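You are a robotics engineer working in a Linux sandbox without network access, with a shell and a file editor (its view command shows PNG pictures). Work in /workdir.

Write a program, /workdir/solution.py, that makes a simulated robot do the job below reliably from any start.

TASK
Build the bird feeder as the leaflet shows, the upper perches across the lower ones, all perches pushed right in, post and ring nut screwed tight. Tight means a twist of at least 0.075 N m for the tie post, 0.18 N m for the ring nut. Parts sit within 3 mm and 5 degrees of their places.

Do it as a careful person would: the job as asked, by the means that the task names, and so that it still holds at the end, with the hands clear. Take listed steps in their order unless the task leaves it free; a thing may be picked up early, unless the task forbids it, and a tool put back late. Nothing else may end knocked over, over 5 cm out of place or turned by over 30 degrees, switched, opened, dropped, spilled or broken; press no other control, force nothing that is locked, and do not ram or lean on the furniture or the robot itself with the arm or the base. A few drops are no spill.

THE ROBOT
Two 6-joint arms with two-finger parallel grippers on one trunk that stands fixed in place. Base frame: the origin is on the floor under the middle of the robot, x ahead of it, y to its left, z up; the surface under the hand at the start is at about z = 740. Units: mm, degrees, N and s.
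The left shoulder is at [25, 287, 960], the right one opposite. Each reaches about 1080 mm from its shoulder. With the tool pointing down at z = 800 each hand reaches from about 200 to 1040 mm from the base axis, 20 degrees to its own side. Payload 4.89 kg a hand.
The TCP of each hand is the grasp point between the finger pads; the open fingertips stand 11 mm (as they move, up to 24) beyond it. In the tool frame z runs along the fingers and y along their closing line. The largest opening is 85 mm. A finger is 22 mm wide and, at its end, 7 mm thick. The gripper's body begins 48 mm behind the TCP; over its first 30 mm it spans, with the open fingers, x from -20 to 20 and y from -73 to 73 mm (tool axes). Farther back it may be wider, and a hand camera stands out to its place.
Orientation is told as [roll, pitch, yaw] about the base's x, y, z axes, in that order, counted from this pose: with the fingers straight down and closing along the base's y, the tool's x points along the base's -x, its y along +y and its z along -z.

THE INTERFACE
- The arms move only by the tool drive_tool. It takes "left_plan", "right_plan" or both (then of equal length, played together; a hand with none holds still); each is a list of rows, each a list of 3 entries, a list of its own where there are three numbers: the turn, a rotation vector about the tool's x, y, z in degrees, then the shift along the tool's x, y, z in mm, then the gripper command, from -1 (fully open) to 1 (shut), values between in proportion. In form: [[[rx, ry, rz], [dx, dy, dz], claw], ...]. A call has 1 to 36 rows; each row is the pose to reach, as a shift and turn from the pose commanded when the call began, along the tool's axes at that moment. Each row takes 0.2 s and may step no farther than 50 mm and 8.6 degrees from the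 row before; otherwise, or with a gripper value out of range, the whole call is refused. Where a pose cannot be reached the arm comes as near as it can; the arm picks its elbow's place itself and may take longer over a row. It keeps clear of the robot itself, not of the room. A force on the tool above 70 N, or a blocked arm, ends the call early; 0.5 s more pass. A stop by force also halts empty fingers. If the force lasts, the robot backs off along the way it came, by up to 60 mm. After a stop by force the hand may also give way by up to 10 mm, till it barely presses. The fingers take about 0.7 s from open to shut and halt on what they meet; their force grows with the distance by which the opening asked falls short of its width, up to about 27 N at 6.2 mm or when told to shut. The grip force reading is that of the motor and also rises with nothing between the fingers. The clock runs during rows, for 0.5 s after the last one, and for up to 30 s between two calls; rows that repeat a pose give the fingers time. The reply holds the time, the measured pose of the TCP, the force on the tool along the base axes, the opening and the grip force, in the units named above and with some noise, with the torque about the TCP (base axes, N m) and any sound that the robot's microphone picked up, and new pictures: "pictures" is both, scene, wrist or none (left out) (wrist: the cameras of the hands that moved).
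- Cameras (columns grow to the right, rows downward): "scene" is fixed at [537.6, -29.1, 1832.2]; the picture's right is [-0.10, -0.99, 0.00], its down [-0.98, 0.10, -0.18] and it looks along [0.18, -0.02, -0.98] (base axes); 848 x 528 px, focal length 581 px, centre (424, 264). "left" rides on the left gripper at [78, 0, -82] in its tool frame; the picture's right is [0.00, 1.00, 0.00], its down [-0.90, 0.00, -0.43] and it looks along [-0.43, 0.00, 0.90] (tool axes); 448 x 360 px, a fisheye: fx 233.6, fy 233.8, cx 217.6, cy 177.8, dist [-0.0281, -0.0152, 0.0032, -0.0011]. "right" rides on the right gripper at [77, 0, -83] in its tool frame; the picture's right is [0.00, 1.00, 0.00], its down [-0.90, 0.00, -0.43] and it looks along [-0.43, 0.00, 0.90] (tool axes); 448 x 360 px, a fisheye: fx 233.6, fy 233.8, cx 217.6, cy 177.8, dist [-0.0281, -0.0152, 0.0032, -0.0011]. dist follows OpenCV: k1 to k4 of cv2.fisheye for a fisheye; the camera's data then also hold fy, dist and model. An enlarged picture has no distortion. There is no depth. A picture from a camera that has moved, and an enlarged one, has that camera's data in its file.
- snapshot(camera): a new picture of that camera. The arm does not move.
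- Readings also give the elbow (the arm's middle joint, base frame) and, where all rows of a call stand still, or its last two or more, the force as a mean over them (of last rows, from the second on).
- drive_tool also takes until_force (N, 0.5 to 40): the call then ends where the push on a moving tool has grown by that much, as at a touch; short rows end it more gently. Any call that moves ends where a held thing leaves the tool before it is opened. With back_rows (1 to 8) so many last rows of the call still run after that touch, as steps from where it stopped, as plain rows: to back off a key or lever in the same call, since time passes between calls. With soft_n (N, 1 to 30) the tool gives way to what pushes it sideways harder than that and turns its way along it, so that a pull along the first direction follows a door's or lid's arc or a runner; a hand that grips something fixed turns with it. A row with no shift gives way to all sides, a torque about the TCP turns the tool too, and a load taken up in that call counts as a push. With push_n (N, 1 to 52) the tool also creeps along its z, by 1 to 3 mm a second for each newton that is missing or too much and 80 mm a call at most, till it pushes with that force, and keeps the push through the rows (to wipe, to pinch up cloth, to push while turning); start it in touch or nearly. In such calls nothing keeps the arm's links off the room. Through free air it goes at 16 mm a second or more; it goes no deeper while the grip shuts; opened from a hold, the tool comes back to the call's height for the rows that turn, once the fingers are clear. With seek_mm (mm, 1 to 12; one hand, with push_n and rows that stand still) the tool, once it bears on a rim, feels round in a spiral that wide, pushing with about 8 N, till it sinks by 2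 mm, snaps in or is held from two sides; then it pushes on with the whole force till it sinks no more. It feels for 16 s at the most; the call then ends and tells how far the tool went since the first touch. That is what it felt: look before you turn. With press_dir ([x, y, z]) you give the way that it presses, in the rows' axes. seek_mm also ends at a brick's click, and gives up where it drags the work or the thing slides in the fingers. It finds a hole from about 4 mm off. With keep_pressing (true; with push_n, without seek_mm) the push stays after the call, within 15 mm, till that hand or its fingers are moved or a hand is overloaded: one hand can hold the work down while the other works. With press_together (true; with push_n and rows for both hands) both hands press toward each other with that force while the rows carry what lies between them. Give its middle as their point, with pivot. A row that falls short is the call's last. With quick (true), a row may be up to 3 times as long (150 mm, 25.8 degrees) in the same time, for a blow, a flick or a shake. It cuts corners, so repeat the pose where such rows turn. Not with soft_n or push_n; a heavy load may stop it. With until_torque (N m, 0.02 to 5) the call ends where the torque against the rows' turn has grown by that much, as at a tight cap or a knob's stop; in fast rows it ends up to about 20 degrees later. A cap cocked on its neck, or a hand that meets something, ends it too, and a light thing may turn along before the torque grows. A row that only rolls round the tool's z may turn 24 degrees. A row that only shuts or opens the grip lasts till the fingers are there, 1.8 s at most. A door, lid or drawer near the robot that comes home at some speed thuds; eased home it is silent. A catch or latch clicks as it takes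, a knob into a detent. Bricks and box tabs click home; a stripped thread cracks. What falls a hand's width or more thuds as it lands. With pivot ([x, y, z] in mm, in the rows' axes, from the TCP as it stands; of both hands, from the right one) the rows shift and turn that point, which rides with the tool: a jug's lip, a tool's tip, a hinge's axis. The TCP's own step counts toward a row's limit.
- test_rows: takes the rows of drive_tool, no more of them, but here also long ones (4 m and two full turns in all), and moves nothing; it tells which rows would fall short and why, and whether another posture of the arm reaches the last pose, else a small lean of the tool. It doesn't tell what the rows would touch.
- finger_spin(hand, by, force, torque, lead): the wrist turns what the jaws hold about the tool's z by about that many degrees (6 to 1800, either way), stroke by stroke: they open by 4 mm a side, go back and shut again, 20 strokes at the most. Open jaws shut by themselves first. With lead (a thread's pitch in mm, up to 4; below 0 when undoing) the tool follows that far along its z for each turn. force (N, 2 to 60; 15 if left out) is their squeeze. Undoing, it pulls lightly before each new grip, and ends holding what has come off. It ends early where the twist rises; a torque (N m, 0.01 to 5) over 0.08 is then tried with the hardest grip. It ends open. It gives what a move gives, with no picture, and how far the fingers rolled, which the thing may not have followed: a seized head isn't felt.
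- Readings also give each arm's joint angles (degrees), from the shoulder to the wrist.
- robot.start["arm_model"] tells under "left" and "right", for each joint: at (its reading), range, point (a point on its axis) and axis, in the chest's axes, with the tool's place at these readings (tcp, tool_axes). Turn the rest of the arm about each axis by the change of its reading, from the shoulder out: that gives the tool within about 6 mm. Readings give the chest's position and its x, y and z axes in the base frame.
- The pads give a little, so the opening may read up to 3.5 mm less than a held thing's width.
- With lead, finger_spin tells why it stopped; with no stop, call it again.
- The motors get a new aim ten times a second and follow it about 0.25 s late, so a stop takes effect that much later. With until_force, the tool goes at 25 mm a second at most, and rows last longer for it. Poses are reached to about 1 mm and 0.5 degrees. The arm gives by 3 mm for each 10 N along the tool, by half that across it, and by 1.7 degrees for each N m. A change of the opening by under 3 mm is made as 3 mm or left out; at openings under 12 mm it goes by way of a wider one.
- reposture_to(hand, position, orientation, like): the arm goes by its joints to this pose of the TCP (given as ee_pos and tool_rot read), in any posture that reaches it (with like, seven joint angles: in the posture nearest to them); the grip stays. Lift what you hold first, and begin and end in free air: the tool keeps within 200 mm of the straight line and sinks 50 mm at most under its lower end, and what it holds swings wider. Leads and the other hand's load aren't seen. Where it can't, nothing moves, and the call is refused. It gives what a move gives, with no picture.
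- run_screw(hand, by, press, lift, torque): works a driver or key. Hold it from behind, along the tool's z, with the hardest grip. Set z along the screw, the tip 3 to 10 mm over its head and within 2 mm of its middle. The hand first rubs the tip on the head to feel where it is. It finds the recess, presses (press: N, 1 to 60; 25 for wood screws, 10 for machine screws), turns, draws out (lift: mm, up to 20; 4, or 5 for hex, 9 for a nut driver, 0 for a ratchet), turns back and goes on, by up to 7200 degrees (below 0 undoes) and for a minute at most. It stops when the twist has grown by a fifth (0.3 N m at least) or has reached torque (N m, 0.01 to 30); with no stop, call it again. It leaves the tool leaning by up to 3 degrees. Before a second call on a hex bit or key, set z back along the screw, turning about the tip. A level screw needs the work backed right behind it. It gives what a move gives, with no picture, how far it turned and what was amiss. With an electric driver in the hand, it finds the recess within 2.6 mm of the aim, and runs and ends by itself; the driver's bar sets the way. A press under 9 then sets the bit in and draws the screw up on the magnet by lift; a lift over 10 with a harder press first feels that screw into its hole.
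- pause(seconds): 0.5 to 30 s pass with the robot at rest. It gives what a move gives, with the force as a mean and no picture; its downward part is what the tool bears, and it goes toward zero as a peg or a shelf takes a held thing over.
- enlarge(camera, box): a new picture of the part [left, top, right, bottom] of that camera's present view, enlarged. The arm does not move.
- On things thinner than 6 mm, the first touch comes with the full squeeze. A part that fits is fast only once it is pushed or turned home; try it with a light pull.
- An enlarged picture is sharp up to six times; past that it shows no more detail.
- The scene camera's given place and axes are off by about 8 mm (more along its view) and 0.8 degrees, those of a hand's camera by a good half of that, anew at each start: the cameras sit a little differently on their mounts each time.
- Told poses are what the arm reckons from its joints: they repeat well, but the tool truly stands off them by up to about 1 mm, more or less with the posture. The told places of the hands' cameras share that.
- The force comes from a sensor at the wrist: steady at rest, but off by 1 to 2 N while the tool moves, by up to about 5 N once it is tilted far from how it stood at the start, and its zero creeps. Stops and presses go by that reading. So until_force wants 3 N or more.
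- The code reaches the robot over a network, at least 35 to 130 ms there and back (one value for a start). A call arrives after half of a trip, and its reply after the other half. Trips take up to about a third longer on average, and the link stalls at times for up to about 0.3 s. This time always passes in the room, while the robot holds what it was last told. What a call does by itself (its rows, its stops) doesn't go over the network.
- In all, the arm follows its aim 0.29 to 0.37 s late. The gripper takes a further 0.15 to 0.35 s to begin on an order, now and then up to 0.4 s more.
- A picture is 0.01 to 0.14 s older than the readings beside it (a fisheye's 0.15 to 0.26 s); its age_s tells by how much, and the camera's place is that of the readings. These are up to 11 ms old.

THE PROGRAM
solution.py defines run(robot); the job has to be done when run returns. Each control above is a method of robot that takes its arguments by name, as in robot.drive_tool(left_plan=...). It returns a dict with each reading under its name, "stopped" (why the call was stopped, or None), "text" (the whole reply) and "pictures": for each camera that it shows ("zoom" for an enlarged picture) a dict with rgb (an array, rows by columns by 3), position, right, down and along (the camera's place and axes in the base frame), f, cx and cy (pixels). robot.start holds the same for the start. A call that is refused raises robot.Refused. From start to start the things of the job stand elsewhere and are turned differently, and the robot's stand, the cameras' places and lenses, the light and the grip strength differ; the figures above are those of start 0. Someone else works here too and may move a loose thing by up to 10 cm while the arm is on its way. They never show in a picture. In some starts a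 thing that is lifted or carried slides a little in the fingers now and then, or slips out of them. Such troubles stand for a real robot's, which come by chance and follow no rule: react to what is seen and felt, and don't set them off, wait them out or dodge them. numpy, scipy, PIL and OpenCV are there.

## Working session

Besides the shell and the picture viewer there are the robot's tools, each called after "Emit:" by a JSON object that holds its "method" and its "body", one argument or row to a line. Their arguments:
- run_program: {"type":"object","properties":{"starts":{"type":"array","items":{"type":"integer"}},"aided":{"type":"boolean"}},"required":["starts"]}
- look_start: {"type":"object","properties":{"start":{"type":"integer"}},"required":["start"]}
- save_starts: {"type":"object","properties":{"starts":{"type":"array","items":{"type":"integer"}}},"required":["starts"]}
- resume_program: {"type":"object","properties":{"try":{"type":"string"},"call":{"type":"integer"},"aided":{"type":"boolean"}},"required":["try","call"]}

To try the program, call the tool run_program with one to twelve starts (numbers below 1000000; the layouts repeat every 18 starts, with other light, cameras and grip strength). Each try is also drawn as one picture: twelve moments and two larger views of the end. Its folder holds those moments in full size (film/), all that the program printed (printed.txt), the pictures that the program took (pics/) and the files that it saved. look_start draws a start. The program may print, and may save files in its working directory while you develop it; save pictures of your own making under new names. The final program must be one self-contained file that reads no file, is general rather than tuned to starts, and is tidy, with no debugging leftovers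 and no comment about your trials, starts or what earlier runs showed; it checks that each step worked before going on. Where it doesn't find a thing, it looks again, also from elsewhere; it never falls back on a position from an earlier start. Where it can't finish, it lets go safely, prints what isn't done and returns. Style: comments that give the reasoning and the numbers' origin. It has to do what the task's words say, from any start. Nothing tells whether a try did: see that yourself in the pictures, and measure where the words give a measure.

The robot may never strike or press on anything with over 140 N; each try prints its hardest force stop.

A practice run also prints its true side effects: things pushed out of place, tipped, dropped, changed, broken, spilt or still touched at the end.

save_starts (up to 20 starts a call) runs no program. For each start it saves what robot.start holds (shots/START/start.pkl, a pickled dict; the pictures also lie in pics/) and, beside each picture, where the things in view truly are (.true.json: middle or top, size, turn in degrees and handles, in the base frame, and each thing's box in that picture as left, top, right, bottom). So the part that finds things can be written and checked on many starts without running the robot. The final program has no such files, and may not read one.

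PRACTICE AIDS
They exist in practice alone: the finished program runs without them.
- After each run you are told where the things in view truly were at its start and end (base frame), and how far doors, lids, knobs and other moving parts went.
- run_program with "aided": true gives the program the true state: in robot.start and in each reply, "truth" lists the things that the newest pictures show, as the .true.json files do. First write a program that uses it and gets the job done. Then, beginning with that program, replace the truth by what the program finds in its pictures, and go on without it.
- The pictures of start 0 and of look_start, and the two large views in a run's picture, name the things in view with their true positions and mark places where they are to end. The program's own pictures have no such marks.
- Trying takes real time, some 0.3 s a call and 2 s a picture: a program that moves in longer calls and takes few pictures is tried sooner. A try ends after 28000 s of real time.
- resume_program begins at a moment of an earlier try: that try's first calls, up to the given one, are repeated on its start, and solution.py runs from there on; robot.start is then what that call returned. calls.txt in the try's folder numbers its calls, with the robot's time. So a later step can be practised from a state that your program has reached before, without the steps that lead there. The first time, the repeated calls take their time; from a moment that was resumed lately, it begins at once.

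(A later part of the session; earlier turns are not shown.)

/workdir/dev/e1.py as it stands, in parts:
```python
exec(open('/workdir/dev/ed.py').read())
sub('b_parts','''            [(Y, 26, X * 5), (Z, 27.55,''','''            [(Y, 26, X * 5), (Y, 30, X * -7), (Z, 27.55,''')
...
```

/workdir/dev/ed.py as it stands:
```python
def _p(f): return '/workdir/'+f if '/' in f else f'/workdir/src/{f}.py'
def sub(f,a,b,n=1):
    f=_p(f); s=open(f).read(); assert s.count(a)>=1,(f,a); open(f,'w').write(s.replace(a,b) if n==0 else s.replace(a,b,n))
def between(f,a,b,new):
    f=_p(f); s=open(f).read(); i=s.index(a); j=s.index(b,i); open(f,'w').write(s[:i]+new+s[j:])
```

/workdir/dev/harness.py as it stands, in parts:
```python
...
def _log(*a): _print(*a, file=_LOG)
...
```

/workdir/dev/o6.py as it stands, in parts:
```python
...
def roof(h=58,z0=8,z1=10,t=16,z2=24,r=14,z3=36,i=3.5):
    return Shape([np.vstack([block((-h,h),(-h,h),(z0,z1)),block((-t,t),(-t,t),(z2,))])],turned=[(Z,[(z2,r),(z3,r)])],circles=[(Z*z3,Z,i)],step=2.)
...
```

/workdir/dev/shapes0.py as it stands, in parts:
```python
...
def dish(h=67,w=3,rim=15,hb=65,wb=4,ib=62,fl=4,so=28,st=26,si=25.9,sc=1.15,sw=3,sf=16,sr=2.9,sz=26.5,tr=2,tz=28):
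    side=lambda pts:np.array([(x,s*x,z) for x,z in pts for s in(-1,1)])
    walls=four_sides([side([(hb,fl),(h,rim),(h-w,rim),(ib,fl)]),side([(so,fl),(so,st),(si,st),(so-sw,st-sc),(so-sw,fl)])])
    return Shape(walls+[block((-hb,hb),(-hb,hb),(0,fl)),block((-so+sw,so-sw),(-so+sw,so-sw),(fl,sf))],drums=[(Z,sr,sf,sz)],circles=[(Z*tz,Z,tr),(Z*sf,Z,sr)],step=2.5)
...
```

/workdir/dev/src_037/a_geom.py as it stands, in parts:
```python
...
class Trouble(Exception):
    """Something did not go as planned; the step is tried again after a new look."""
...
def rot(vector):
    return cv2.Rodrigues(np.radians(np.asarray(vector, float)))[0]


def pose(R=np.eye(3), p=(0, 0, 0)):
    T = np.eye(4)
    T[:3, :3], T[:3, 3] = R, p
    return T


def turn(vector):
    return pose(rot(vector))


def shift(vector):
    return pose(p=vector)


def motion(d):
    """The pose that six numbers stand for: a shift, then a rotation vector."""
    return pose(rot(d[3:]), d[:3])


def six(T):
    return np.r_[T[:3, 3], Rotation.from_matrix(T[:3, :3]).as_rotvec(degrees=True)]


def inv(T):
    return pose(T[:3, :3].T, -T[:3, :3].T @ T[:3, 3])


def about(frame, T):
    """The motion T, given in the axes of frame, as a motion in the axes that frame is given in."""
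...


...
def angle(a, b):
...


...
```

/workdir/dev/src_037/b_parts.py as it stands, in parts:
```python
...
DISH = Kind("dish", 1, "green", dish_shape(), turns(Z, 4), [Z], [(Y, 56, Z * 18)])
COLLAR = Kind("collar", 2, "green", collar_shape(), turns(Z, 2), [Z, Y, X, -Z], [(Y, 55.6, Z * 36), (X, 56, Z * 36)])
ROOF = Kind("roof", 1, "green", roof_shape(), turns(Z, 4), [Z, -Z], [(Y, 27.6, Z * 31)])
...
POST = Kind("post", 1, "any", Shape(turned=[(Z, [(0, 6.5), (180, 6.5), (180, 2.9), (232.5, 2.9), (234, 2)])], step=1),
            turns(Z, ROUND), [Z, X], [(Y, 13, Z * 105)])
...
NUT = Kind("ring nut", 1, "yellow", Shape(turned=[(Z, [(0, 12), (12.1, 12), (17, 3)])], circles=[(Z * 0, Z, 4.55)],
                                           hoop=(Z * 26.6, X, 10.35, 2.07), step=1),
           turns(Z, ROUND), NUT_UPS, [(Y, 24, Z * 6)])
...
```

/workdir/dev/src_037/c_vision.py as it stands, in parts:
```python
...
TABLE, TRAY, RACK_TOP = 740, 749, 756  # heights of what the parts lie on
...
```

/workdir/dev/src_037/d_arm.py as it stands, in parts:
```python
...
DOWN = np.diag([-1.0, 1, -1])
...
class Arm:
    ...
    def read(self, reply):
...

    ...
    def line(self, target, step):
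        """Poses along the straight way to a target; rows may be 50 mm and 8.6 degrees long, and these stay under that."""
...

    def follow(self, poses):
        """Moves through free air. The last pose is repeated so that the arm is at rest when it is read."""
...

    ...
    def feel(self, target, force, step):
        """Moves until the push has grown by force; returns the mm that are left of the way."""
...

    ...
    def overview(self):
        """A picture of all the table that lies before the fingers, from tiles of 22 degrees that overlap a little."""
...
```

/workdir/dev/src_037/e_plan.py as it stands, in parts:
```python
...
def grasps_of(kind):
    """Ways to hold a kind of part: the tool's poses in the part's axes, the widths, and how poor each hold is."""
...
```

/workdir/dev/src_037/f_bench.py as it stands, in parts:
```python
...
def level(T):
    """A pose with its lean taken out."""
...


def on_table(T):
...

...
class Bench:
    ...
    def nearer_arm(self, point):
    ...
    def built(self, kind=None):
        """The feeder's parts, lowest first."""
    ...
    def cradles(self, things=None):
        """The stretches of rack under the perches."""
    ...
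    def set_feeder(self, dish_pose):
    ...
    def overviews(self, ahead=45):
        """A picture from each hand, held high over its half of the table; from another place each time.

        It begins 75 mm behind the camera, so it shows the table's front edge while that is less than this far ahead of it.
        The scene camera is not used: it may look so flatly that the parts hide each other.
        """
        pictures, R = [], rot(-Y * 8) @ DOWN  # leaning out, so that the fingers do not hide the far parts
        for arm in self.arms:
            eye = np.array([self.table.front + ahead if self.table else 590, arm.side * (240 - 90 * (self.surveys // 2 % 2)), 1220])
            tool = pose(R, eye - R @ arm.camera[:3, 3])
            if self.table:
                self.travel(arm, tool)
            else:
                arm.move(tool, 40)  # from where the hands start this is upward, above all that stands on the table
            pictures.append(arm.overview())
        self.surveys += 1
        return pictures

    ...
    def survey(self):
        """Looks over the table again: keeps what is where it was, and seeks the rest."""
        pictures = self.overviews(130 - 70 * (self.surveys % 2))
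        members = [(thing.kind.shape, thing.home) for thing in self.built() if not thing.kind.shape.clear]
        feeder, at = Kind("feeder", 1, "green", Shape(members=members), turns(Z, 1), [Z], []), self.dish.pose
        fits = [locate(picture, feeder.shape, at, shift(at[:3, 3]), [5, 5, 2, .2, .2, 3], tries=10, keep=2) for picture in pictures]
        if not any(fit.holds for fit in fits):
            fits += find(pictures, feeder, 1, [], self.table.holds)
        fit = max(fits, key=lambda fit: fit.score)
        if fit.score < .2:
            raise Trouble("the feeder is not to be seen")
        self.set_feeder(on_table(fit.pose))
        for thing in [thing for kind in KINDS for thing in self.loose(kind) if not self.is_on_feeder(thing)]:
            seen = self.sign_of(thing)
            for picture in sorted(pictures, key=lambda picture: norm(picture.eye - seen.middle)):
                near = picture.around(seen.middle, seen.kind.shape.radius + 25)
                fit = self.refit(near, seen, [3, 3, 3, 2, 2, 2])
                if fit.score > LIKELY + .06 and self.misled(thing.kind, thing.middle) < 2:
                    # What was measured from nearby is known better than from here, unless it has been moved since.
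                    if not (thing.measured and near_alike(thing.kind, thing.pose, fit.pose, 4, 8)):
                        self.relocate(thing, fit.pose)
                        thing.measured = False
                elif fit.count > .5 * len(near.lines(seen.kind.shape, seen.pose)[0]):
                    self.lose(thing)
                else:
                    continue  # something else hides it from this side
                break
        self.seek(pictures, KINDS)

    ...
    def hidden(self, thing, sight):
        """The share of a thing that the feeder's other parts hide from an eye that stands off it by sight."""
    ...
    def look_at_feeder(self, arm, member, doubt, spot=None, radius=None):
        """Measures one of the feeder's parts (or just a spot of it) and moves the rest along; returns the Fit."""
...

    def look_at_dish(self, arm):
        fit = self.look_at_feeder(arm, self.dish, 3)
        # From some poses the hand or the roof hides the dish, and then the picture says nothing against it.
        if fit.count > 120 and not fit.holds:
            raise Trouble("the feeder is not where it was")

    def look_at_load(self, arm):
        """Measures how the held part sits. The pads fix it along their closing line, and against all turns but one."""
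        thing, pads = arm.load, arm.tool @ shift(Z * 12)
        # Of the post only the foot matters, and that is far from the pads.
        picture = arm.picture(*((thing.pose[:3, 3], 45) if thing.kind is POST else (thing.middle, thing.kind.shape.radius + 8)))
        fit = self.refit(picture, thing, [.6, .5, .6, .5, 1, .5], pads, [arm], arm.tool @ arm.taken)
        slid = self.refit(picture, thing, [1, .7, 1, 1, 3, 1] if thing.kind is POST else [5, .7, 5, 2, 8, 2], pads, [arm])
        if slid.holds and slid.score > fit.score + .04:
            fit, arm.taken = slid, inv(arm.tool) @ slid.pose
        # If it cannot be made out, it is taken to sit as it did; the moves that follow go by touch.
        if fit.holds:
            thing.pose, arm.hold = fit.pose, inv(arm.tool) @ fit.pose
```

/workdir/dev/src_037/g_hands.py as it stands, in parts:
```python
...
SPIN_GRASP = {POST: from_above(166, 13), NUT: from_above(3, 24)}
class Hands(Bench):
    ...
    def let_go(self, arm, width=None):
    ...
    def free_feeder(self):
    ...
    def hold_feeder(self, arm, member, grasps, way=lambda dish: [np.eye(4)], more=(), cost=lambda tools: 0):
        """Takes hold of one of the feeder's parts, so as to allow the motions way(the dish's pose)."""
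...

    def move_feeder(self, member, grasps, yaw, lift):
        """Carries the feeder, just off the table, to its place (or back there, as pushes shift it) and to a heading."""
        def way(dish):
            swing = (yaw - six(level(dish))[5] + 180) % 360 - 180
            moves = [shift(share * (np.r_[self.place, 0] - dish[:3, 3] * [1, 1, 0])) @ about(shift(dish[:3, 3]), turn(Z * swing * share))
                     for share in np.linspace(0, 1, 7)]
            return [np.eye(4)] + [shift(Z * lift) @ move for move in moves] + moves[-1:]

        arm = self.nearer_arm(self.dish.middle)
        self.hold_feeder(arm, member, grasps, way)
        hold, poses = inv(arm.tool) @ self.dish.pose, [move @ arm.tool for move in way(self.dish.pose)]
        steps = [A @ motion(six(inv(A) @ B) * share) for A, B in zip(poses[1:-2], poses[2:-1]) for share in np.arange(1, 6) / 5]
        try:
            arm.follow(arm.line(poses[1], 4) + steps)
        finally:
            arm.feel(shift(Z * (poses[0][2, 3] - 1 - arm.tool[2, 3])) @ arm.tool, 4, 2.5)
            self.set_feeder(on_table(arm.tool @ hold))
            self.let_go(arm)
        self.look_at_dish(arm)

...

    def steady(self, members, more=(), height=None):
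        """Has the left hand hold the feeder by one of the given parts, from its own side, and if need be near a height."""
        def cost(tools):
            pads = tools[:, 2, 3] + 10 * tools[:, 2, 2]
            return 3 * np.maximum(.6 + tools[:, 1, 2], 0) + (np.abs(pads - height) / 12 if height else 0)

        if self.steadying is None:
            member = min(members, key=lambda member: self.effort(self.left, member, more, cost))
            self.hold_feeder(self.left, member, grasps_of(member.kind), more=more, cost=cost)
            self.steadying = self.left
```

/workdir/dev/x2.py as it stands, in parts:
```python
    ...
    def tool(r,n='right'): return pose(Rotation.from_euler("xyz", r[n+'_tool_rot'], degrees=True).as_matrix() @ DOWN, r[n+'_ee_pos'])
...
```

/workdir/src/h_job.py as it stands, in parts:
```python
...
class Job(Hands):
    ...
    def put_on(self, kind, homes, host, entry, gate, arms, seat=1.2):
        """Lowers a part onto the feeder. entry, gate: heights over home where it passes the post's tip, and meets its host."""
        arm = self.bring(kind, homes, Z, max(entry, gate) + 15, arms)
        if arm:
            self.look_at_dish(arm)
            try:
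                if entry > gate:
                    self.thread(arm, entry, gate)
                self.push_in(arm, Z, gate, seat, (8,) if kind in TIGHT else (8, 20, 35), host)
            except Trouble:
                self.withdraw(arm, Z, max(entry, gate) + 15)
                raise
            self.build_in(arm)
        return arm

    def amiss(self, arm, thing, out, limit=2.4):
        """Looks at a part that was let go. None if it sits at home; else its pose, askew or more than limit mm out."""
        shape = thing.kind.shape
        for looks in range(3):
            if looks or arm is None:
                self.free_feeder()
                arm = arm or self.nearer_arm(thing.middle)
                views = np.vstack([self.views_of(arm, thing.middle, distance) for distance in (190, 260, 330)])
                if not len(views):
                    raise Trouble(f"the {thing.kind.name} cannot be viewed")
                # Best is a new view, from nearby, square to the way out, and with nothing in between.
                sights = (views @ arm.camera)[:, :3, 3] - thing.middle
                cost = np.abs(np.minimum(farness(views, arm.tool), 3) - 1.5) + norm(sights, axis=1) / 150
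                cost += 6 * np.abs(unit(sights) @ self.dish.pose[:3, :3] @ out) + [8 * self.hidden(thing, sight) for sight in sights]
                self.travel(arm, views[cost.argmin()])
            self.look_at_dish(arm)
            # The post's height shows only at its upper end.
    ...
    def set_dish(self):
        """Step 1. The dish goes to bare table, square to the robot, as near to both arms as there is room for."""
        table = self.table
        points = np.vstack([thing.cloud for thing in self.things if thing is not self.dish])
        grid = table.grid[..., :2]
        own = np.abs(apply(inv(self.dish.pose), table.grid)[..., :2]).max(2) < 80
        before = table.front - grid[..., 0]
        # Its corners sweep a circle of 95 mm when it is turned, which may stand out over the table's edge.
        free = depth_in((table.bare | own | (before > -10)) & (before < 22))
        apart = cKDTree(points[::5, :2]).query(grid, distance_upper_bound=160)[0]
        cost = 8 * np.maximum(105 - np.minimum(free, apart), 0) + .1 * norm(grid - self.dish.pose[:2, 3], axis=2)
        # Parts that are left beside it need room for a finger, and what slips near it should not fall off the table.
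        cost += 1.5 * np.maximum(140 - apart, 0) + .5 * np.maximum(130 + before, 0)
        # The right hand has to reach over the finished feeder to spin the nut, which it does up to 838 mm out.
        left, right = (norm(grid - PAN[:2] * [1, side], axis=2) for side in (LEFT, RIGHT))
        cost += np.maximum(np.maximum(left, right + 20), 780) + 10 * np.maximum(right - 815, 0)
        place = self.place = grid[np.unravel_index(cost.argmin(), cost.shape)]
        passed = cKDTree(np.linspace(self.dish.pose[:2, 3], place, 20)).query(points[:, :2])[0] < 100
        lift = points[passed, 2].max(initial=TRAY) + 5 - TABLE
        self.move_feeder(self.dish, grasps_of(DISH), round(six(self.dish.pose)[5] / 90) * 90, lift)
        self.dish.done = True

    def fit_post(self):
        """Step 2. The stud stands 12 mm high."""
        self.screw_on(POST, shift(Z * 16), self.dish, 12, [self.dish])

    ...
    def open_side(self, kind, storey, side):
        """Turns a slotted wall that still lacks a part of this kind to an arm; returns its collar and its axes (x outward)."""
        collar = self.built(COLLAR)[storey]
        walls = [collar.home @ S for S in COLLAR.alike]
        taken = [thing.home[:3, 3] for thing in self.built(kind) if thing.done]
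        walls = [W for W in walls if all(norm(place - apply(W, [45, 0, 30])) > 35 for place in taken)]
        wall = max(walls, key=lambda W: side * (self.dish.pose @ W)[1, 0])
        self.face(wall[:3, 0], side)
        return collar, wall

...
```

```bash
cd /workdir; python3 - <<'E'
exec(open('/workdir/dev/ed.py').read())
sub('f_bench','''        pictures, R = [], rot(-Y * 8) @ DOWN  # leaning out, so that the fingers do not hide the far parts
        for arm in self.arms:
            eye = np.array([self.table.front + ahead if self.table else 590, arm.side * (240 - 90 * (self.surveys // 2 % 2)), 1220])
''','''        pictures, R = [], rot(-Y * 8) @ DOWN  # leaning out, so that the fingers do not hide the far parts
        x = min(self.table.front + ahead, 755) if self.table else 590  # the arms reach no farther at this height
        y = 240 - 90 * (self.surveys // 2 % 2)
        self.surveys += 1
        for arm in self.arms:
            eye = np.array([x, arm.side * y, 1220])
''')
sub('f_bench','''            pictures.append(arm.overview())
        self.surveys += 1
''','''            pictures.append(arm.overview())
''')
sub('f_bench','''[5, 5, 2, .2, .2, 3], tries=10, keep=2)''','''[5, 5, 2, .2, .2, 8], tries=24, keep=3)''')
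between('f_bench','    def look_at_dish(self, arm):','    def look_at_load','''    def find_feeder(self, arm):
        """Measures where the feeder stands by its dish, or by its roof where that hides most of the dish."""
        roofs = [roof for roof in self.built(ROOF) if roof.done]
        covered = roofs and self.hidden(self.dish, (arm.tool @ arm.camera)[:3, 3] - self.dish.middle) > .7
        fit = self.look_at_feeder(arm, roofs[0] if covered else self.dish, 3)
        # From some poses a hand hides it, and then the picture says nothing against it.
        if fit.count > 120 and not fit.holds:
            raise Trouble("the feeder is not where it was")

''')
between('g_hands','    def move_feeder(self','    def steady(','''    def move_feeder(self, member, grasps, yaw):
        """Carries the feeder, just clear of what is in its way, to its place (or back there) and to a heading."""
        points = np.vstack([thing.cloud for thing in self.things + self.cradles() if thing.home is None])
        passed = cKDTree(np.linspace(self.dish.pose[:2, 3], self.place, 20)).query(points[:, :2])[0] < 100
        lift = points[passed, 2].max(initial=TRAY) + 8 - TABLE  # the arm sags by up to 3 mm under its weight

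        def way(dish):
            # A half turn goes clockwise, so that it could only tighten the thread that it is turned by.
            swing = (yaw - six(level(dish))[5] + 225) % 360 - 225
            moves = [shift(share * (np.r_[self.place, 0] - dish[:3, 3] * [1, 1, 0])) @ about(shift(dish[:3, 3]), turn(Z * swing * share))
                     for share in np.linspace(0, 1, 7)]
            return [np.eye(4)] + [shift(Z * lift) @ move for move in moves] + moves[-1:]

        arm = self.nearer_arm(self.dish.middle)
        self.hold_feeder(arm, member, grasps, way)
        hold, poses = inv(arm.tool) @ self.dish.pose, [move @ arm.tool for move in way(self.dish.pose)]
        steps = [A @ motion(six(inv(A) @ B) * share) for A, B in zip(poses[1:-2], poses[2:-1]) for share in np.arange(1, 6) / 5]
        member.done = False  # if the feeder is not seen to have followed, that thread has to be tightened again
        try:
            arm.follow(arm.line(poses[1], 5))
            arm.follow(steps)
        finally:
            arm.feel(shift(Z * (poses[0][2, 3] - 1 - arm.tool[2, 3])) @ arm.tool, 4, 2.5)
            self.set_feeder(on_table(arm.tool @ hold))
            self.let_go(arm)
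        self.find_feeder(arm)
        member.done = True

    def face(self, direction, side):
        """Turns the feeder by its post (or nut) until a direction, given in the dish's axes, points at an arm's side."""
        if angle(self.dish.pose[:3, :3] @ direction, Y * side) > 12:
            self.free_feeder()
            top = (self.built(NUT) or self.built(POST))[0]
            self.move_feeder(top, SPIN_GRASP[top.kind], 90 * side - np.degrees(np.arctan2(direction[1], direction[0])))

''')
sub('h_job','''        place = self.place = grid[np.unravel_index(cost.argmin(), cost.shape)]
        passed = cKDTree(np.linspace(self.dish.pose[:2, 3], place, 20)).query(points[:, :2])[0] < 100
        lift = points[passed, 2].max(initial=TRAY) + 5 - TABLE
        self.move_feeder(self.dish, grasps_of(DISH), round(six(self.dish.pose)[5] / 90) * 90, lift)
        self.dish.done = True
''','''        self.place = grid[np.unravel_index(cost.argmin(), cost.shape)]
        self.move_feeder(self.dish, grasps_of(DISH), round(six(self.dish.pose)[5] / 90) * 90)
''')
sub('h_job','''self.dish, 12, [self.dish])''','''self.dish, 12, [self.dish] + self.built(COLLAR))''')
sub('h_job','''        wall = max(walls, key=lambda W: side * (self.dish.pose @ W)[1, 0])
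''','''        # Of two that are equally far round, it is the one that a clockwise turn brings there.
        wall = max(walls, key=lambda W: (self.dish.pose @ W)[:2, 0] @ [-.5, 1] * side)
''')
sub('h_job','''        self.free_feeder()
        seen = self.amiss(arm, thing, Z)
        if seen is not None:
            thing.home = shift''','''        # Its height tells a cocked thread from a tight one, and is best seen from the side.
        seen = self.amiss(None, thing, Z)
        if seen is not None:
            thing.home = shift''')
E
sed -i 's/look_at_dish/find_feeder/g' src/*.py; grep -n "find_feeder" src/*.py; sed -n 60,292p src/e_plan.py
```

```text
src/f_bench.py:334:    def find_feeder(self, arm):
src/g_hands.py:205:        if not self.reach_for(arm, plan_for, lambda: self.find_feeder(arm)):
src/g_hands.py:233:        self.find_feeder(arm)
src/h_job.py:92:            self.find_feeder(arm)
src/h_job.py:118:            self.find_feeder(arm)

class Room:
    """What an arm has to keep clear of: clouds of points, the table top, and what stands at its ends."""

    def __init__(self, clouds, table):
        self.points, self.table = np.vstack(clouds), table
        self.tree = cKDTree(self.points)
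        cells, cell_of = np.unique(np.round(self.points / 20), axis=0, return_inverse=True)
        self.cells, self.cell_of = cells * 20, cell_of.ravel()

    def _nearest(self, distance, enough):
        # No point is more than 18 mm from the middle of its cell, so most cells need no closer look.
        return distance(self.points[(distance(self.cells) < enough + 18)[self.cell_of]]).min(initial=enough)

    def hand_slack(self, tool, boxes, enough):
        aside = self.table.off_ends(apply(tool, box_corners(boxes))).min() - 15  # the table's ends are known to about that
        return min(self._nearest(lambda points: hand_distance(points, tool, boxes), enough), aside)

    def load_slack(self, shape, at, enough):
        box = np.array([[shape.corners.min(0), shape.corners.max(0)]])
        return self._nearest(lambda points: box_distance(apply(inv(at), points), box), enough)

    def arm_slack(self, balls, enough):
        apart = self.tree.query(balls, distance_upper_bound=BALL + enough)[0].min()
        return min(apart, balls[:, 2].min() - TRAY, self.table.off_ends(balls).min(), BALL + enough) - BALL


@lru_cache(None)
def grasps_of(kind):
    """Ways to hold a kind of part: the tool's poses in the part's axes, the widths, and how poor each hold is."""
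    shape, found = kind.shape, []
    # A round part that lies low can be taken aslant only by a corner of the pads, so poorer holds are kept for it.
    poorer = 3.5 if len(kind.alike) == ROUND else 2
    for closing, width, best in kind.pinches:
        u, tip = np.roll(closing, 1), fingertip(width)
        face = best + block(np.arange(-35, 36.0), np.arange(-35, 36.0), (0,)) @ np.array([u, np.cross(closing, u), closing])
        for side, depth in itertools.product((-1, 1), (-.45, .45)):
            face = face[shape.distance(face + closing * side * (width / 2 + depth)) * depth > 0]
        step = float(np.clip(np.sqrt(len(face)) / 8, 2, 6))
        offsets = list(itertools.product(np.arange(-4, 5) * step, np.arange(-30, 16, step)))
        # Nothing else of the part may come within 1.5 mm of the hand, on the way in or when it has shut.
        boxes = np.vstack([hand_boxes(width + 4, width + 4), swept(hand_boxes(width + OPEN, width + OPEN))]) + [[-1.5], [1.5]]
        for degrees, roll in itertools.product(range(0, 360, 15), (1, -1)):
            along = rot(closing * degrees) @ u
            frame = pose(np.c_[np.cross(closing * roll, along), closing * roll, along], best)
            touch, choices = apply(inv(frame), face)[:, ::2], []
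            for offset in offsets:
                on = touch - offset
                on = on[(np.abs(on[:, 0]) < 10) & (on[:, 1] < tip - 1) & (on[:, 1] > tip - 34)]
                if len(on) > min(.15 * len(face), 30):
                    x, z = on.mean(0)
                    # Good: a wide patch, near the best place, on the middle of the pad's front half.
                    choices.append((7 / np.sqrt(on.var(0).sum()) + 6 / np.sqrt(len(on)) + norm([x, z] + np.array(offset)) / 14
                                    + abs(x) / 8 + max(tip - z - 15, 0) / 8 + max(6 - tip + z, 0) / 2, offset))
            depths = set()
            for cost, (x, z) in sorted(choices):
                tool = frame @ shift([x, 0, z])
                key = (z, np.sign(x) if abs(x) > step else 0)
                if key not in depths and cost < min(choices)[0] + poorer and hand_distance(shape.skin, tool, boxes).min() > 0:
                    depths.add(key)
                    found.append((tool, width, cost))
    return tuple(np.array(column) for column in zip(*found))


class Site:
    """A place where a hand is to hold a part.

    poses: the part's poses to choose from. way: motions that the held part goes through, the first being none.
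    floor: how low a finger may go. extra(tools): a further cost, if any. bias: a cost for each of the poses.
    """

    def __init__(self, poses, way, room, floor=TRAY, extra=None, bias=0):
        self.poses, self.way, self.room = np.array(poses), np.array(way), room
        self.floor, self.extra, self.bias = floor, extra, bias

    def path(self, tools):
        return np.concatenate([(tools @ shift(-Z * STANDOFF))[..., None, :, :], self.way @ tools[..., None, :, :]], -3)

    def strain(self, side, tools, widths):
        """The part of the cost that can be had for all tool poses at once: reach, joint limits, height above the floor."""
        cost = np.full(tools.shape[:2], np.inf)
        for width in np.unique(widths):
            pick = (tools[..., 2, 2] < -.2) & (widths == width)[:, None]
            T = tools[pick]
            q = joints_for(side, self.path(T))
            heights = T[:, 2, :3] @ box_corners(hand_boxes(width, width + OPEN)).T + T[:, 2, 3:]
            low = heights.min(1, initial=np.inf)
            c = (np.maximum(1 - np.minimum(q - LOWEST, HIGHEST - q) / 18, 0) ** 2).sum(2).max(1, initial=0) * 2
            c += np.maximum(TRAY + 2.5 - low, 0) / 2 + (1 + T[:, 2, 2]) ** 2 * 2 + np.abs(q[:, 1, 5]) / 600
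            c += self.extra(T) if self.extra else 0
            smooth = np.abs(np.diff(q, axis=1)).max((1, 2), initial=0) < 100
            cost[pick] = np.where(smooth & (low > self.floor + 1), c, np.inf)
        return cost + self.bias

    def crowding(self, side, tool, width, least=1):
        """The rest of the cost: it rises as hand or arm come within 8 mm of anything, and they have to keep the least."""
        path = self.path(tool)
        empty, holding = swept(hand_boxes(width, width + OPEN)), hand_boxes(width, width)
        # The palm and the camera are known less well than the fingers, and move more when the tool turns.
        for boxes in (empty, holding):
            boxes[3:] += np.array([[-2], [2]]) * (1 + least)
        slack = self.room.arm_slack(forward(side, joints_for(side, path))[1].reshape(-1, 3), 30) / 3
        for k, T in enumerate(path[1:]):
            if slack > least:
                slack = min(slack, self.room.hand_slack(T, holding if k else empty, 8))
        return (8 - min(slack, 8)) ** 2 / 12 if slack > least else np.inf


def choose(side, grasps, sites, limit=np.inf):
    """The grasp that suits all the sites best: (cost, width, tool pose at each site, number of the pose taken there).

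    None if there is none under the limit. Clearances are slow to reckon, so only the front runner's are.
    """
    holds, widths, poor = grasps
    tools = [site.poses[None] @ holds[:, None] for site in sites]
    costs = [site.strain(side, T, widths) for site, T in zip(sites, tools)]
    done = [np.zeros(cost.shape, bool) for cost in costs]
    total = poor + sum(cost.min(1) for cost in costs)
    for _ in range(8000):
        g = total.argmin()
        if not total[g] < limit:
            break
        taken = [int(cost[g].argmin()) for cost in costs]
        open_ = [s for s, v in enumerate(taken) if not done[s][g, v]]
        if not open_:
            return float(total[g]), float(widths[g]), [T[g, v] for T, v in zip(tools, taken)], taken
        s, v = open_[0], taken[open_[0]]
        done[s][g, v] = True
        # A grasp is chosen with a mm to spare, so that it still serves when it has turned out a little otherwise.
        costs[s][g, v] += sites[s].crowding(side, tools[s][g, v], widths[g], int(len(holds) > 1))
        total[g] = poor[g] + sum(cost[g].min() for cost in costs)
    return None


def handiness(side, grasps, site, poses):
    """For each pose in which a part might lie in the open, the cost of taking it from there to a site."""
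    holds, widths, poor = grasps
    tools = site.poses[None] @ holds[:, None]
    strains = site.strain(side, tools, widths)
    costs = poor + strains.min(1)
    for g in np.flatnonzero(np.isfinite(costs)):
        costs[g] += site.crowding(side, tools[g, strains[g].argmin()], widths[g])
    best = np.argsort(costs)[:150]
    tools, lying = poses[None] @ holds[best, None], Site(poses, [np.eye(4)], None)
    strains = lying.strain(side, tools, widths[best])
    able = np.isfinite(strains)
    balls = forward(side, joints_for(side, lying.path(tools[able])))[1]
    strains[able] += np.where(np.minimum(balls[..., 2] - TRAY, site.room.table.off_ends(balls)).min((1, 2)) > BALL + 12, 0, np.inf)
    return (costs[best, None] + strains).min(0)


def route(arm, target, room, margin=25):
    """Poses from where an arm is to a target, by straight runs in joint space between a few trial postures.

    The way keeps margin mm from everything and stays above TRANSIT, except close to its ends. What the hand
    carries stays over the table, where it can be picked up again if it slips; an empty hand stays off the trunk.
    """
    side, ends = arm.side, np.array([arm.tool, target])
    nearest = room.table.front + 20 - 12 * (25 - margin) if arm.load else 320
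    q_ends = joints_for(side, ends)
    if np.isnan(q_ends[0, 0]):
        q_ends[0] = arm.joints
    if np.isnan(q_ends[1, 0]):
        raise Trouble(f"the {arm.name} arm does not reach where it should go")
    boxes = hand_boxes(arm.gap, arm.gap)
    corners = box_corners(boxes)
    if arm.load:
        corners = np.vstack([corners, apply(arm.hold, arm.load.kind.shape.corners)])

    def slack(tool, balls):
        points = apply(tool, corners)
        least = min(room.hand_slack(tool, boxes, margin), room.arm_slack(balls, margin), room.table.off_ends(points).min())
        if arm.load:
            least = min(least, room.load_slack(arm.load.kind.shape, tool @ arm.hold, margin))
        return np.array([least - margin, points[:, 2].min() - TRANSIT, tool[0, 3] - nearest])

    short = [np.minimum(slack(T, balls), 0) - 2 for T, balls in zip(*forward(side, q_ends))]

    def is_free(q):
        tool, balls = forward(side, q)
        away = [np.maximum(norm(tool[:3, 3] - T[:3, 3]) - np.array([35, 0, 0]), 0) for T in ends]
        allowed = [np.minimum(s + np.array([.25, .5, .2]) * mm, 0) for s, mm in zip(short, away)]
        return (slack(tool, balls) >= np.minimum(*allowed)).all()

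    def length(a, b):
        """In rows: joint speeds that keep the tool under 40 mm and 7 degrees a row."""
        return np.sqrt((((b - a) / [2.5, 3, 4, 7, 7, 7]) ** 2).sum(-1))

    def run(a, b, steps):
        return a + (b - a) * steps[:, None]

    random = np.random.default_rng(0)
    vias = [shift(Z * up - unit(np.r_[T[:2, 3] - PAN[:2] * [1, side], 0]) * back) @ T
            for T in ends for up in (0, 50, 110, 190, 280) for back in (0, 70, 150) if up or back]
    nodes = np.vstack([q_ends, joints_for(side, np.array(vias))])
    nodes = nodes[~np.isnan(nodes[:, 0])]
    checked = {}
    for extra in (0, 40, 120):
        a, b = nodes[random.integers(len(nodes), size=(2, extra))]
        blends = np.clip(a + (b - a) * random.random((extra, 6)) + random.normal(0, [4, 6, 8, 15, 15, 15], (extra, 6)), LOWEST, HIGHEST)
        nodes = np.vstack([nodes] + [q for q in blends if is_free(q)])
        graph = length(nodes[:, None], nodes) + 1
        while True:
            for (i, j), free in checked.items():
                if not free:
                    graph[i, j] = graph[j, i] = np.inf
            distance, before = dijkstra(graph, indices=1, return_predecessors=True)
            if np.isinf(distance[0]):
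                break
            chain = [0]
            while chain[-1] != 1:
                chain.append(int(before[chain[-1]]))
            for i, j in zip(chain, chain[1:]):
                if (i, j) not in checked:
                    steps = np.linspace(0, 1, int(2.5 * graph[i, j]) + 2)[1:]
                    checked[i, j] = all(is_free(q) for q in random.permutation(run(nodes[i], nodes[j], steps)))
                if not checked[i, j]:
                    break
            else:
                return rows_along(side, nodes[chain], ends)
    if margin > 10:
        return route(arm, target, room, margin - 8)
    raise Trouble(f"there is no free way for the {arm.name} arm")


def rows_along(side, postures, ends):
    """Tool poses, a row apart, along straight runs between postures; they slow down at each corner."""
    poses = []
    for a, b in zip(postures, postures[1:]):
        fine = forward(side, np.linspace(a, b, 30))[0]
        steps = np.abs([norm(six(inv(A) @ B).reshape(2, 3), axis=1) for A, B in zip(fine, fine[1:])]) / [40, 7]
        poses += list(forward(side, a + (b - a) * eased(steps.max() * 29)[:, None])[0])
    return poses[:-1] + [ends[1]]
```

```bash
cd /workdir; cat dev/x_pull.py; cat build.py; python3 build.py dev extra=dev/x_pull.py; python3 -c "import ast;ast.parse(open('solution.py').read())"
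```

```text
def EXTRA(job):
    if not _os.getcwd().endswith('122'): return
    for perch, d in zip(job.built(PERCH), (3, 3.5, 7)):
        arm = min(job.arms, key=lambda a: job.effort(a, perch))
        job.hold_feeder(arm, perch, grasps_of(PERCH))
        arm.move(shift(unit((perch.middle - job.dish.middle) * [1, 1, 0]) * d) @ arm.tool); job.let_go(arm)
    job.minded = False; job.last_looks = 0; _log('=== 20 pulled')
    print(job.work())
"""build.py            -> final solution.py
   build.py dev [RUN STEP] [last=N] [keep] [noretry] [extra=file] -> with the harness"""
import sys,glob,pickle
a=sys.argv[1:]
src='\n\n'.join(open(f).read().rstrip('\n')+'\n' for f in sorted(glob.glob('/workdir/src/[a-z]_*.py')))
if a and a[0]=='dev':
    opt=dict(x.split('=') for x in a if '=' in x); pos=[x for x in a[1:] if '=' not in x and x not in('keep','noretry')]
    res=(pos[0],int(pos[1])) if pos else None
    src+=f"\nRESUME={res!r}\nLAST={opt.get('last')}\nKEEP={'keep' in a}\nROUNDS={opt.get('rounds',14)}\ndef EXTRA(job): pass\n"+open('/workdir/dev/harness.py').read()
    if 'extra' in opt: src+='\n'+open(opt['extra']).read()
    if res: print('resume',res[0],'call',pickle.load(open(f'/workdir/runs/{res[0]}/ck{res[1]}.pkl','rb'))[1])
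compile(src,'s','exec'); open('/workdir/solution.py','w').write(src)
```

```bash
cd /workdir; cat >> dev/x_pull.py <<'E'
_ft, _once = Job.fit_tube, []
def _fit_tube(self, storey):
    if _os.getcwd().endswith('140') and storey not in _once:
        _once.append(storey); self.built(POST)[0].done = False; _log('!!! test: post reopened'); return
    _ft(self, storey)
Job.fit_tube = _fit_tube
E
python3 build.py dev extra=dev/x_pull.py; cp -r src dev/src_038
```

```text
(no output)
```

Emit:
{"method": "run_program", "body": {
  "starts": [122,140,160,161,163,164],
  "aided": true
}}

```text
start 122: the program ran to its end; ended at 2296 s after 934 calls; force stops 0; side effects: none; picture: runs/038_start122/film.png
truly, at the start (base frame, mm): seed dish middle [903.0, 119.0, 754.0], turned -104.0 degrees; port collar middle [978.0, 445.0, 781.0], turned -17.0 degrees; feeding port middle [818.0, 391.0, 763.0], turned 119.0 degrees; perch middle [777.0, -119.0, 762.0], turned -90.0 degrees; feeding port middle [773.0, 405.0, 763.0], turned 180.0 degrees; perch middle [819.0, -119.0, 762.0], turned -90.0 degrees; seed tube middle [870.0, 485.0, 769.0], turned -138.0 degrees; port collar middle [980.0, 342.0, 781.0], turned 163.0 degrees; feeding port middle [778.0, 219.0, 754.0], turned -102.0 degrees; perch middle [861.0, -119.0, 762.0], turned -90.0 degrees; feeding port middle [924.0, 242.0, 763.0], turned -105.0 degrees; perch middle [903.0, -119.0, 762.0], turned -90.0 degrees; seed tube middle [836.0, 295.0, 769.0], turned -143.0 degrees; feeder roof middle [1004.0, -224.0, 767.0], turned -58.0 degrees; rain washer middle [840.0, -268.0, 753.0], turned -50.0 degrees; tie post middle [877.0, -279.0, 866.0], turned -90.0 degrees
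truly, at the end (base frame, mm): seed dish middle [733.0, 42.0, 754.0], turned 90.0 degrees; port collar middle [733.0, 43.0, 878.0], turned 90.0 degrees; feeding port middle [733.0, 76.0, 888.0], turned 90.0 degrees; perch middle [782.0, 42.0, 775.0], turned -1.0 degrees; feeding port middle [700.0, 43.0, 800.0], turned 180.0 degrees; perch middle [734.0, -6.0, 863.0], turned -89.0 degrees; seed tube middle [901.0, 126.0, 768.0], turned 113.0 degrees; port collar middle [733.0, 43.0, 790.0], turned 0.0 degrees; feeding port middle [733.0, 10.0, 888.0], turned -90.0 degrees; perch middle [733.0, 92.0, 863.0], turned 91.0 degrees; feeding port middle [766.0, 42.0, 800.0], turned 0.0 degrees; perch middle [684.0, 42.0, 775.0], turned -179.0 degrees; seed tube middle [733.0, 43.0, 834.0], turned 180.0 degrees; feeder roof middle [1004.0, -224.0, 767.0], turned -58.0 degrees; rain washer middle [840.0, -268.0, 753.0], turned -50.0 degrees; tie post middle [733.0, 42.0, 873.0], turned 165.0 degrees
tube 2: the tube slipped out of the left hand
tube 2: a tube is not where it was
tube 2: a tube is not where it was
tube 2: a tube is not where it was
tube 2: a tube is not where it was
tube 2: a tube is not where it was
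tube 2: a tube is not where it was
tube 2: a tube is not where it was
tube 2: a tube is not where it was
tube 2: a tube is not where it was
tube 2: a tube is not where it was
GAVE UP 14 tube 2

start 140: the program ran to its end; ended at 1195 s after 694 calls; force stops 0; side effects: bf post on the floor; picture: runs/038_start140/film.png
truly, at the start (base frame, mm): seed dish middle [903.0, 119.0, 754.0], turned -104.0 degrees; port collar middle [978.0, 445.0, 781.0], turned -17.0 degrees; feeding port middle [818.0, 391.0, 763.0], turned 119.0 degrees; perch middle [777.0, -119.0, 762.0], turned -90.0 degrees; feeding port middle [773.0, 405.0, 763.0], turned 180.0 degrees; perch middle [819.0, -119.0, 762.0], turned -90.0 degrees; seed tube middle [870.0, 485.0, 769.0], turned -138.0 degrees; port collar middle [980.0, 342.0, 781.0], turned 163.0 degrees; feeding port middle [778.0, 219.0, 754.0], turned -102.0 degrees; perch middle [861.0, -119.0, 762.0], turned -90.0 degrees; feeding port middle [924.0, 242.0, 763.0], turned -105.0 degrees; perch middle [903.0, -119.0, 762.0], turned -90.0 degrees; seed tube middle [836.0, 295.0, 769.0], turned -143.0 degrees; feeder roof middle [1004.0, -224.0, 767.0], turned -58.0 degrees; rain washer middle [840.0, -268.0, 753.0], turned -50.0 degrees; tie post middle [877.0, -279.0, 866.0], turned -90.0 degrees
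truly, at the end (base frame, mm): seed dish middle [735.0, 42.0, 754.0], turned -89.0 degrees; port collar middle [978.0, 445.0, 781.0], turned -17.0 degrees; feeding port middle [818.0, 391.0, 763.0], turned 119.0 degrees; perch middle [777.0, -119.0, 762.0], turned -90.0 degrees; feeding port middle [773.0, 405.0, 763.0], turned 180.0 degrees; perch middle [819.0, -119.0, 762.0], turned -90.0 degrees; seed tube middle [870.0, 485.0, 769.0], turned -138.0 degrees; port collar middle [980.0, 342.0, 781.0], turned 163.0 degrees; feeding port middle [778.0, 219.0, 754.0], turned -102.0 degrees; perch middle [861.0, -119.0, 762.0], turned -90.0 degrees; feeding port middle [924.0, 242.0, 763.0], turned -105.0 degrees; perch middle [903.0, -119.0, 762.0], turned -90.0 degrees; seed tube middle [836.0, 295.0, 769.0], turned -143.0 degrees; feeder roof middle [1003.0, -227.0, 767.0], turned -58.0 degrees; rain washer middle [826.0, -262.0, 753.0], turned -58.0 degrees; tie post middle [749.0, -814.0, 7.0], turned -62.0 degrees
post: the post does not go home
post: a post is not where it was
post: the post does not go home
post: the jaws shut to 0 mm on a part of 13 mm
post: the jaws shut to 0 mm on a part of 13 mm
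post: a post is not where it was
post: a post is not where it was
post: the jaws shut to 0 mm on a part of 13 mm
post: a post is not where it was
post: a post is not where it was
GAVE UP 2 post

start 160: the program ran to its end; ended at 1641 s after 690 calls; force stops 0; side effects: none; picture: runs/038_start160/film.png
truly, at the start (base frame, mm): seed dish middle [821.0, 45.0, 754.0], turned -115.0 degrees; port collar middle [860.0, 407.0, 781.0], turned -90.0 degrees; feeding port middle [676.0, 342.0, 763.0], turned -67.0 degrees; perch middle [660.0, -177.0, 762.0], turned -89.0 degrees; feeding port middle [805.0, 177.0, 760.0], turned -134.0 degrees; perch middle [702.0, -176.0, 762.0], turned -89.0 degrees; seed tube middle [765.0, 408.0, 769.0], turned 89.0 degrees; port collar middle [875.0, 332.0, 781.0], turned 101.0 degrees; feeding port middle [669.0, 432.0, 763.0], turned 127.0 degrees; perch middle [744.0, -176.0, 762.0], turned -89.0 degrees; feeding port middle [696.0, 188.0, 763.0], turned -112.0 degrees; perch middle [786.0, -175.0, 762.0], turned -89.0 degrees; seed tube middle [690.0, 248.0, 769.0], turned -91.0 degrees; feeder roof middle [860.0, -295.0, 767.0], turned -89.0 degrees; rain washer middle [768.0, -277.0, 753.0], turned 94.0 degrees; tie post middle [763.0, -335.0, 866.0], turned -89.0 degrees
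truly, at the end (base frame, mm): seed dish middle [689.0, 11.0, 754.0], turned 90.0 degrees; port collar middle [689.0, 12.0, 878.0], turned 91.0 degrees; feeding port middle [656.0, 11.0, 800.0], turned -180.0 degrees; perch middle [640.0, 10.0, 775.0], turned -179.0 degrees; feeding port middle [689.0, -22.0, 888.0], turned -89.0 degrees; perch middle [690.0, -37.0, 863.0], turned -88.0 degrees; seed tube middle [689.0, 11.0, 834.0], turned 0.0 degrees; port collar middle [689.0, 11.0, 790.0], turned -180.0 degrees; feeding port middle [722.0, 11.0, 800.0], turned 0.0 degrees; perch middle [689.0, 61.0, 863.0], turned 90.0 degrees; feeding port middle [689.0, 45.0, 888.0], turned 91.0 degrees; perch middle [739.0, 12.0, 775.0], turned 1.0 degrees; seed tube middle [689.0, 11.0, 922.0], turned -89.0 degrees; feeder roof middle [689.0, 11.0, 953.0], turned -89.0 degrees; rain washer middle [689.0, 11.0, 975.0], turned 46.0 degrees; tie post middle [689.0, 11.0, 873.0], turned 167.0 degrees
collar 1: the collar slipped out of the left hand
port 4: the jaws shut to 0 mm on a part of 30 mm

start 161: the program ran to its end; ended at 1567 s after 617 calls; force stops 0; side effects: none; picture: runs/038_start161/film.png
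truly, at the start (base frame, mm): seed dish middle [814.0, -134.0, 754.0], turned -71.0 degrees; port collar middle [1029.0, 258.0, 772.0], turned 126.0 degrees; feeding port middle [664.0, 244.0, 763.0], turned -80.0 degrees; perch middle [672.0, -328.0, 762.0], turned -91.0 degrees; feeding port middle [711.0, 216.0, 763.0], turned -168.0 degrees; perch middle [714.0, -328.0, 762.0], turned -91.0 degrees; seed tube middle [769.0, 295.0, 769.0], turned -136.0 degrees; port collar middle [899.0, 149.0, 781.0], turned 8.0 degrees; feeding port middle [674.0, 294.0, 763.0], turned 45.0 degrees; perch middle [756.0, -329.0, 762.0], turned -91.0 degrees; feeding port middle [675.0, -14.0, 754.0], turned 95.0 degrees; perch middle [798.0, -329.0, 762.0], turned -91.0 degrees; seed tube middle [802.0, 57.0, 769.0], turned -60.0 degrees; feeder roof middle [957.0, -406.0, 763.0], turned 8.0 degrees; rain washer middle [792.0, -405.0, 753.0], turned 47.0 degrees; tie post middle [770.0, -488.0, 866.0], turned -91.0 degrees
truly, at the end (base frame, mm): seed dish middle [688.0, -146.0, 754.0], turned 90.0 degrees; port collar middle [689.0, -145.0, 878.0], turned -90.0 degrees; feeding port middle [655.0, -146.0, 800.0], turned 180.0 degrees; perch middle [689.0, -194.0, 863.0], turned -90.0 degrees; feeding port middle [690.0, -112.0, 888.0], turned 90.0 degrees; perch middle [639.0, -146.0, 775.0], turned -179.0 degrees; seed tube middle [689.0, -145.0, 922.0], turned 180.0 degrees; port collar middle [688.0, -145.0, 790.0], turned 180.0 degrees; feeding port middle [689.0, -178.0, 888.0], turned -90.0 degrees; perch middle [689.0, -96.0, 863.0], turned 91.0 degrees; feeding port middle [722.0, -146.0, 800.0], turned 0.0 degrees; perch middle [738.0, -145.0, 775.0], turned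 1.0 degrees; seed tube middle [689.0, -145.0, 834.0], turned 180.0 degrees; feeder roof middle [689.0, -145.0, 953.0], turned 0.0 degrees; rain washer middle [688.0, -146.0, 975.0], turned 138.0 degrees; tie post middle [688.0, -146.0, 873.0], turned -106.0 degrees

start 163: the program ran to its end; ended at 1553 s after 693 calls; force stops 0; side effects: none; picture: runs/038_start163/film.png
truly, at the start (base frame, mm): seed dish middle [840.0, 73.0, 754.0], turned -106.0 degrees; port collar middle [913.0, 413.0, 781.0], turned 11.0 degrees; feeding port middle [730.0, 230.0, 763.0], turned 174.0 degrees; perch middle [720.0, -168.0, 762.0], turned -90.0 degrees; feeding port middle [691.0, 357.0, 763.0], turned -174.0 degrees; perch middle [762.0, -168.0, 762.0], turned -90.0 degrees; seed tube middle [754.0, 339.0, 769.0], turned 15.0 degrees; port collar middle [1007.0, 316.0, 772.0], turned 3.0 degrees; feeding port middle [781.0, 443.0, 763.0], turned 22.0 degrees; perch middle [804.0, -168.0, 762.0], turned -90.0 degrees; feeding port middle [857.0, 255.0, 763.0], turned 50.0 degrees; perch middle [846.0, -168.0, 762.0], turned -90.0 degrees; seed tube middle [787.0, 220.0, 769.0], turned -176.0 degrees; feeder roof middle [993.0, -260.0, 765.0], turned -21.0 degrees; rain washer middle [859.0, -352.0, 753.0], turned 176.0 degrees; tie post middle [820.0, -328.0, 866.0], turned -90.0 degrees
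truly, at the end (base frame, mm): seed dish middle [710.0, 17.0, 754.0], turned 90.0 degrees; port collar middle [709.0, 18.0, 878.0], turned -90.0 degrees; feeding port middle [677.0, 17.0, 800.0], turned -180.0 degrees; perch middle [759.0, 17.0, 775.0], turned -1.0 degrees; feeding port middle [743.0, 17.0, 800.0], turned 0.0 degrees; perch middle [708.0, 67.0, 863.0], turned 91.0 degrees; seed tube middle [709.0, 18.0, 922.0], turned 0.0 degrees; port collar middle [710.0, 17.0, 790.0], turned -180.0 degrees; feeding port middle [709.0, -15.0, 888.0], turned -90.0 degrees; perch middle [660.0, 17.0, 775.0], turned -179.0 degrees; feeding port middle [709.0, 51.0, 888.0], turned 90.0 degrees; perch middle [709.0, -31.0, 863.0], turned -91.0 degrees; seed tube middle [709.0, 18.0, 834.0], turned 90.0 degrees; feeder roof middle [710.0, 17.0, 953.0], turned 0.0 degrees; rain washer middle [711.0, 17.0, 975.0], turned 150.0 degrees; tie post middle [710.0, 17.0, 873.0], turned -173.0 degrees
washer: the jaws shut to 0 mm on a part of 22 mm
washer: the washer slipped out of the right hand

start 164: the program ran to its end; ended at 4175 s after 2019 calls; force stops 0; side effects: bf eye on the floor; picture: runs/038_start164/film.png
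truly, at the start (base frame, mm): seed dish middle [777.0, -8.0, 754.0], turned -57.0 degrees; port collar middle [889.0, 382.0, 781.0], turned 89.0 degrees; feeding port middle [826.0, 309.0, 763.0], turned 51.0 degrees; perch middle [670.0, -218.0, 762.0], turned -90.0 degrees; feeding port middle [666.0, 387.0, 763.0], turned -159.0 degrees; perch middle [712.0, -218.0, 762.0], turned -90.0 degrees; seed tube middle [764.0, 288.0, 769.0], turned 102.0 degrees; port collar middle [900.0, 287.0, 781.0], turned 37.0 degrees; feeding port middle [671.0, 232.0, 763.0], turned 92.0 degrees; perch middle [754.0, -218.0, 762.0], turned -90.0 degrees; feeding port middle [711.0, 173.0, 763.0], turned -174.0 degrees; perch middle [796.0, -218.0, 762.0], turned -90.0 degrees; seed tube middle [818.0, 184.0, 769.0], turned -64.0 degrees; feeder roof middle [884.0, -348.0, 767.0], turned -104.0 degrees; rain washer middle [636.0, -322.0, 753.0], turned -115.0 degrees; tie post middle [770.0, -378.0, 866.0], turned -90.0 degrees
truly, at the end (base frame, mm): seed dish middle [706.0, -19.0, 754.0], turned -180.0 degrees; feeding port middle [705.0, 13.0, 888.0], turned 90.0 degrees; perch middle [656.0, -20.0, 775.0], turned -179.0 degrees; feeding port middle [705.0, -53.0, 888.0], turned -90.0 degrees; perch middle [705.0, 29.0, 863.0], turned 91.0 degrees; seed tube middle [706.0, -20.0, 834.0], turned 0.0 degrees; port collar middle [705.0, -20.0, 878.0], turned -90.0 degrees; feeding port middle [739.0, -19.0, 800.0], turned 0.0 degrees; perch middle [705.0, -69.0, 863.0], turned -91.0 degrees; feeding port middle [672.0, -20.0, 800.0], turned -180.0 degrees; perch middle [755.0, -19.0, 775.0], turned 1.0 degrees; seed tube middle [705.0, -20.0, 922.0], turned -90.0 degrees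; feeder roof middle [705.0, -20.0, 953.0], turned -90.0 degrees; rain washer middle [706.0, -20.0, 975.0], turned -39.0 degrees; tie post middle [706.0, -19.0, 873.0], turned -90.0 degrees; ring nut middle [931.0, -50.0, 8.0], turned 175.0 degrees
ring nut: the ring nut slipped out of the right hand
ring nut: a ring nut is not to be found
ring nut: a ring nut is not to be found
ring nut: a ring nut is not to be found
ring nut: a ring nut is not to be found
ring nut: a ring nut is not to be found
ring nut: a ring nut is not to be found
ring nut: a ring nut is not to be found
ring nut: a ring nut is not to be found
ring nut: a ring nut is not to be found
ring nut: a ring nut is not to be found
ring nut: a ring nut is not to be found
ring nut: a ring nut is not to be found
ring nut: a ring nut is not to be found
GAVE UP 17 ring nut
```

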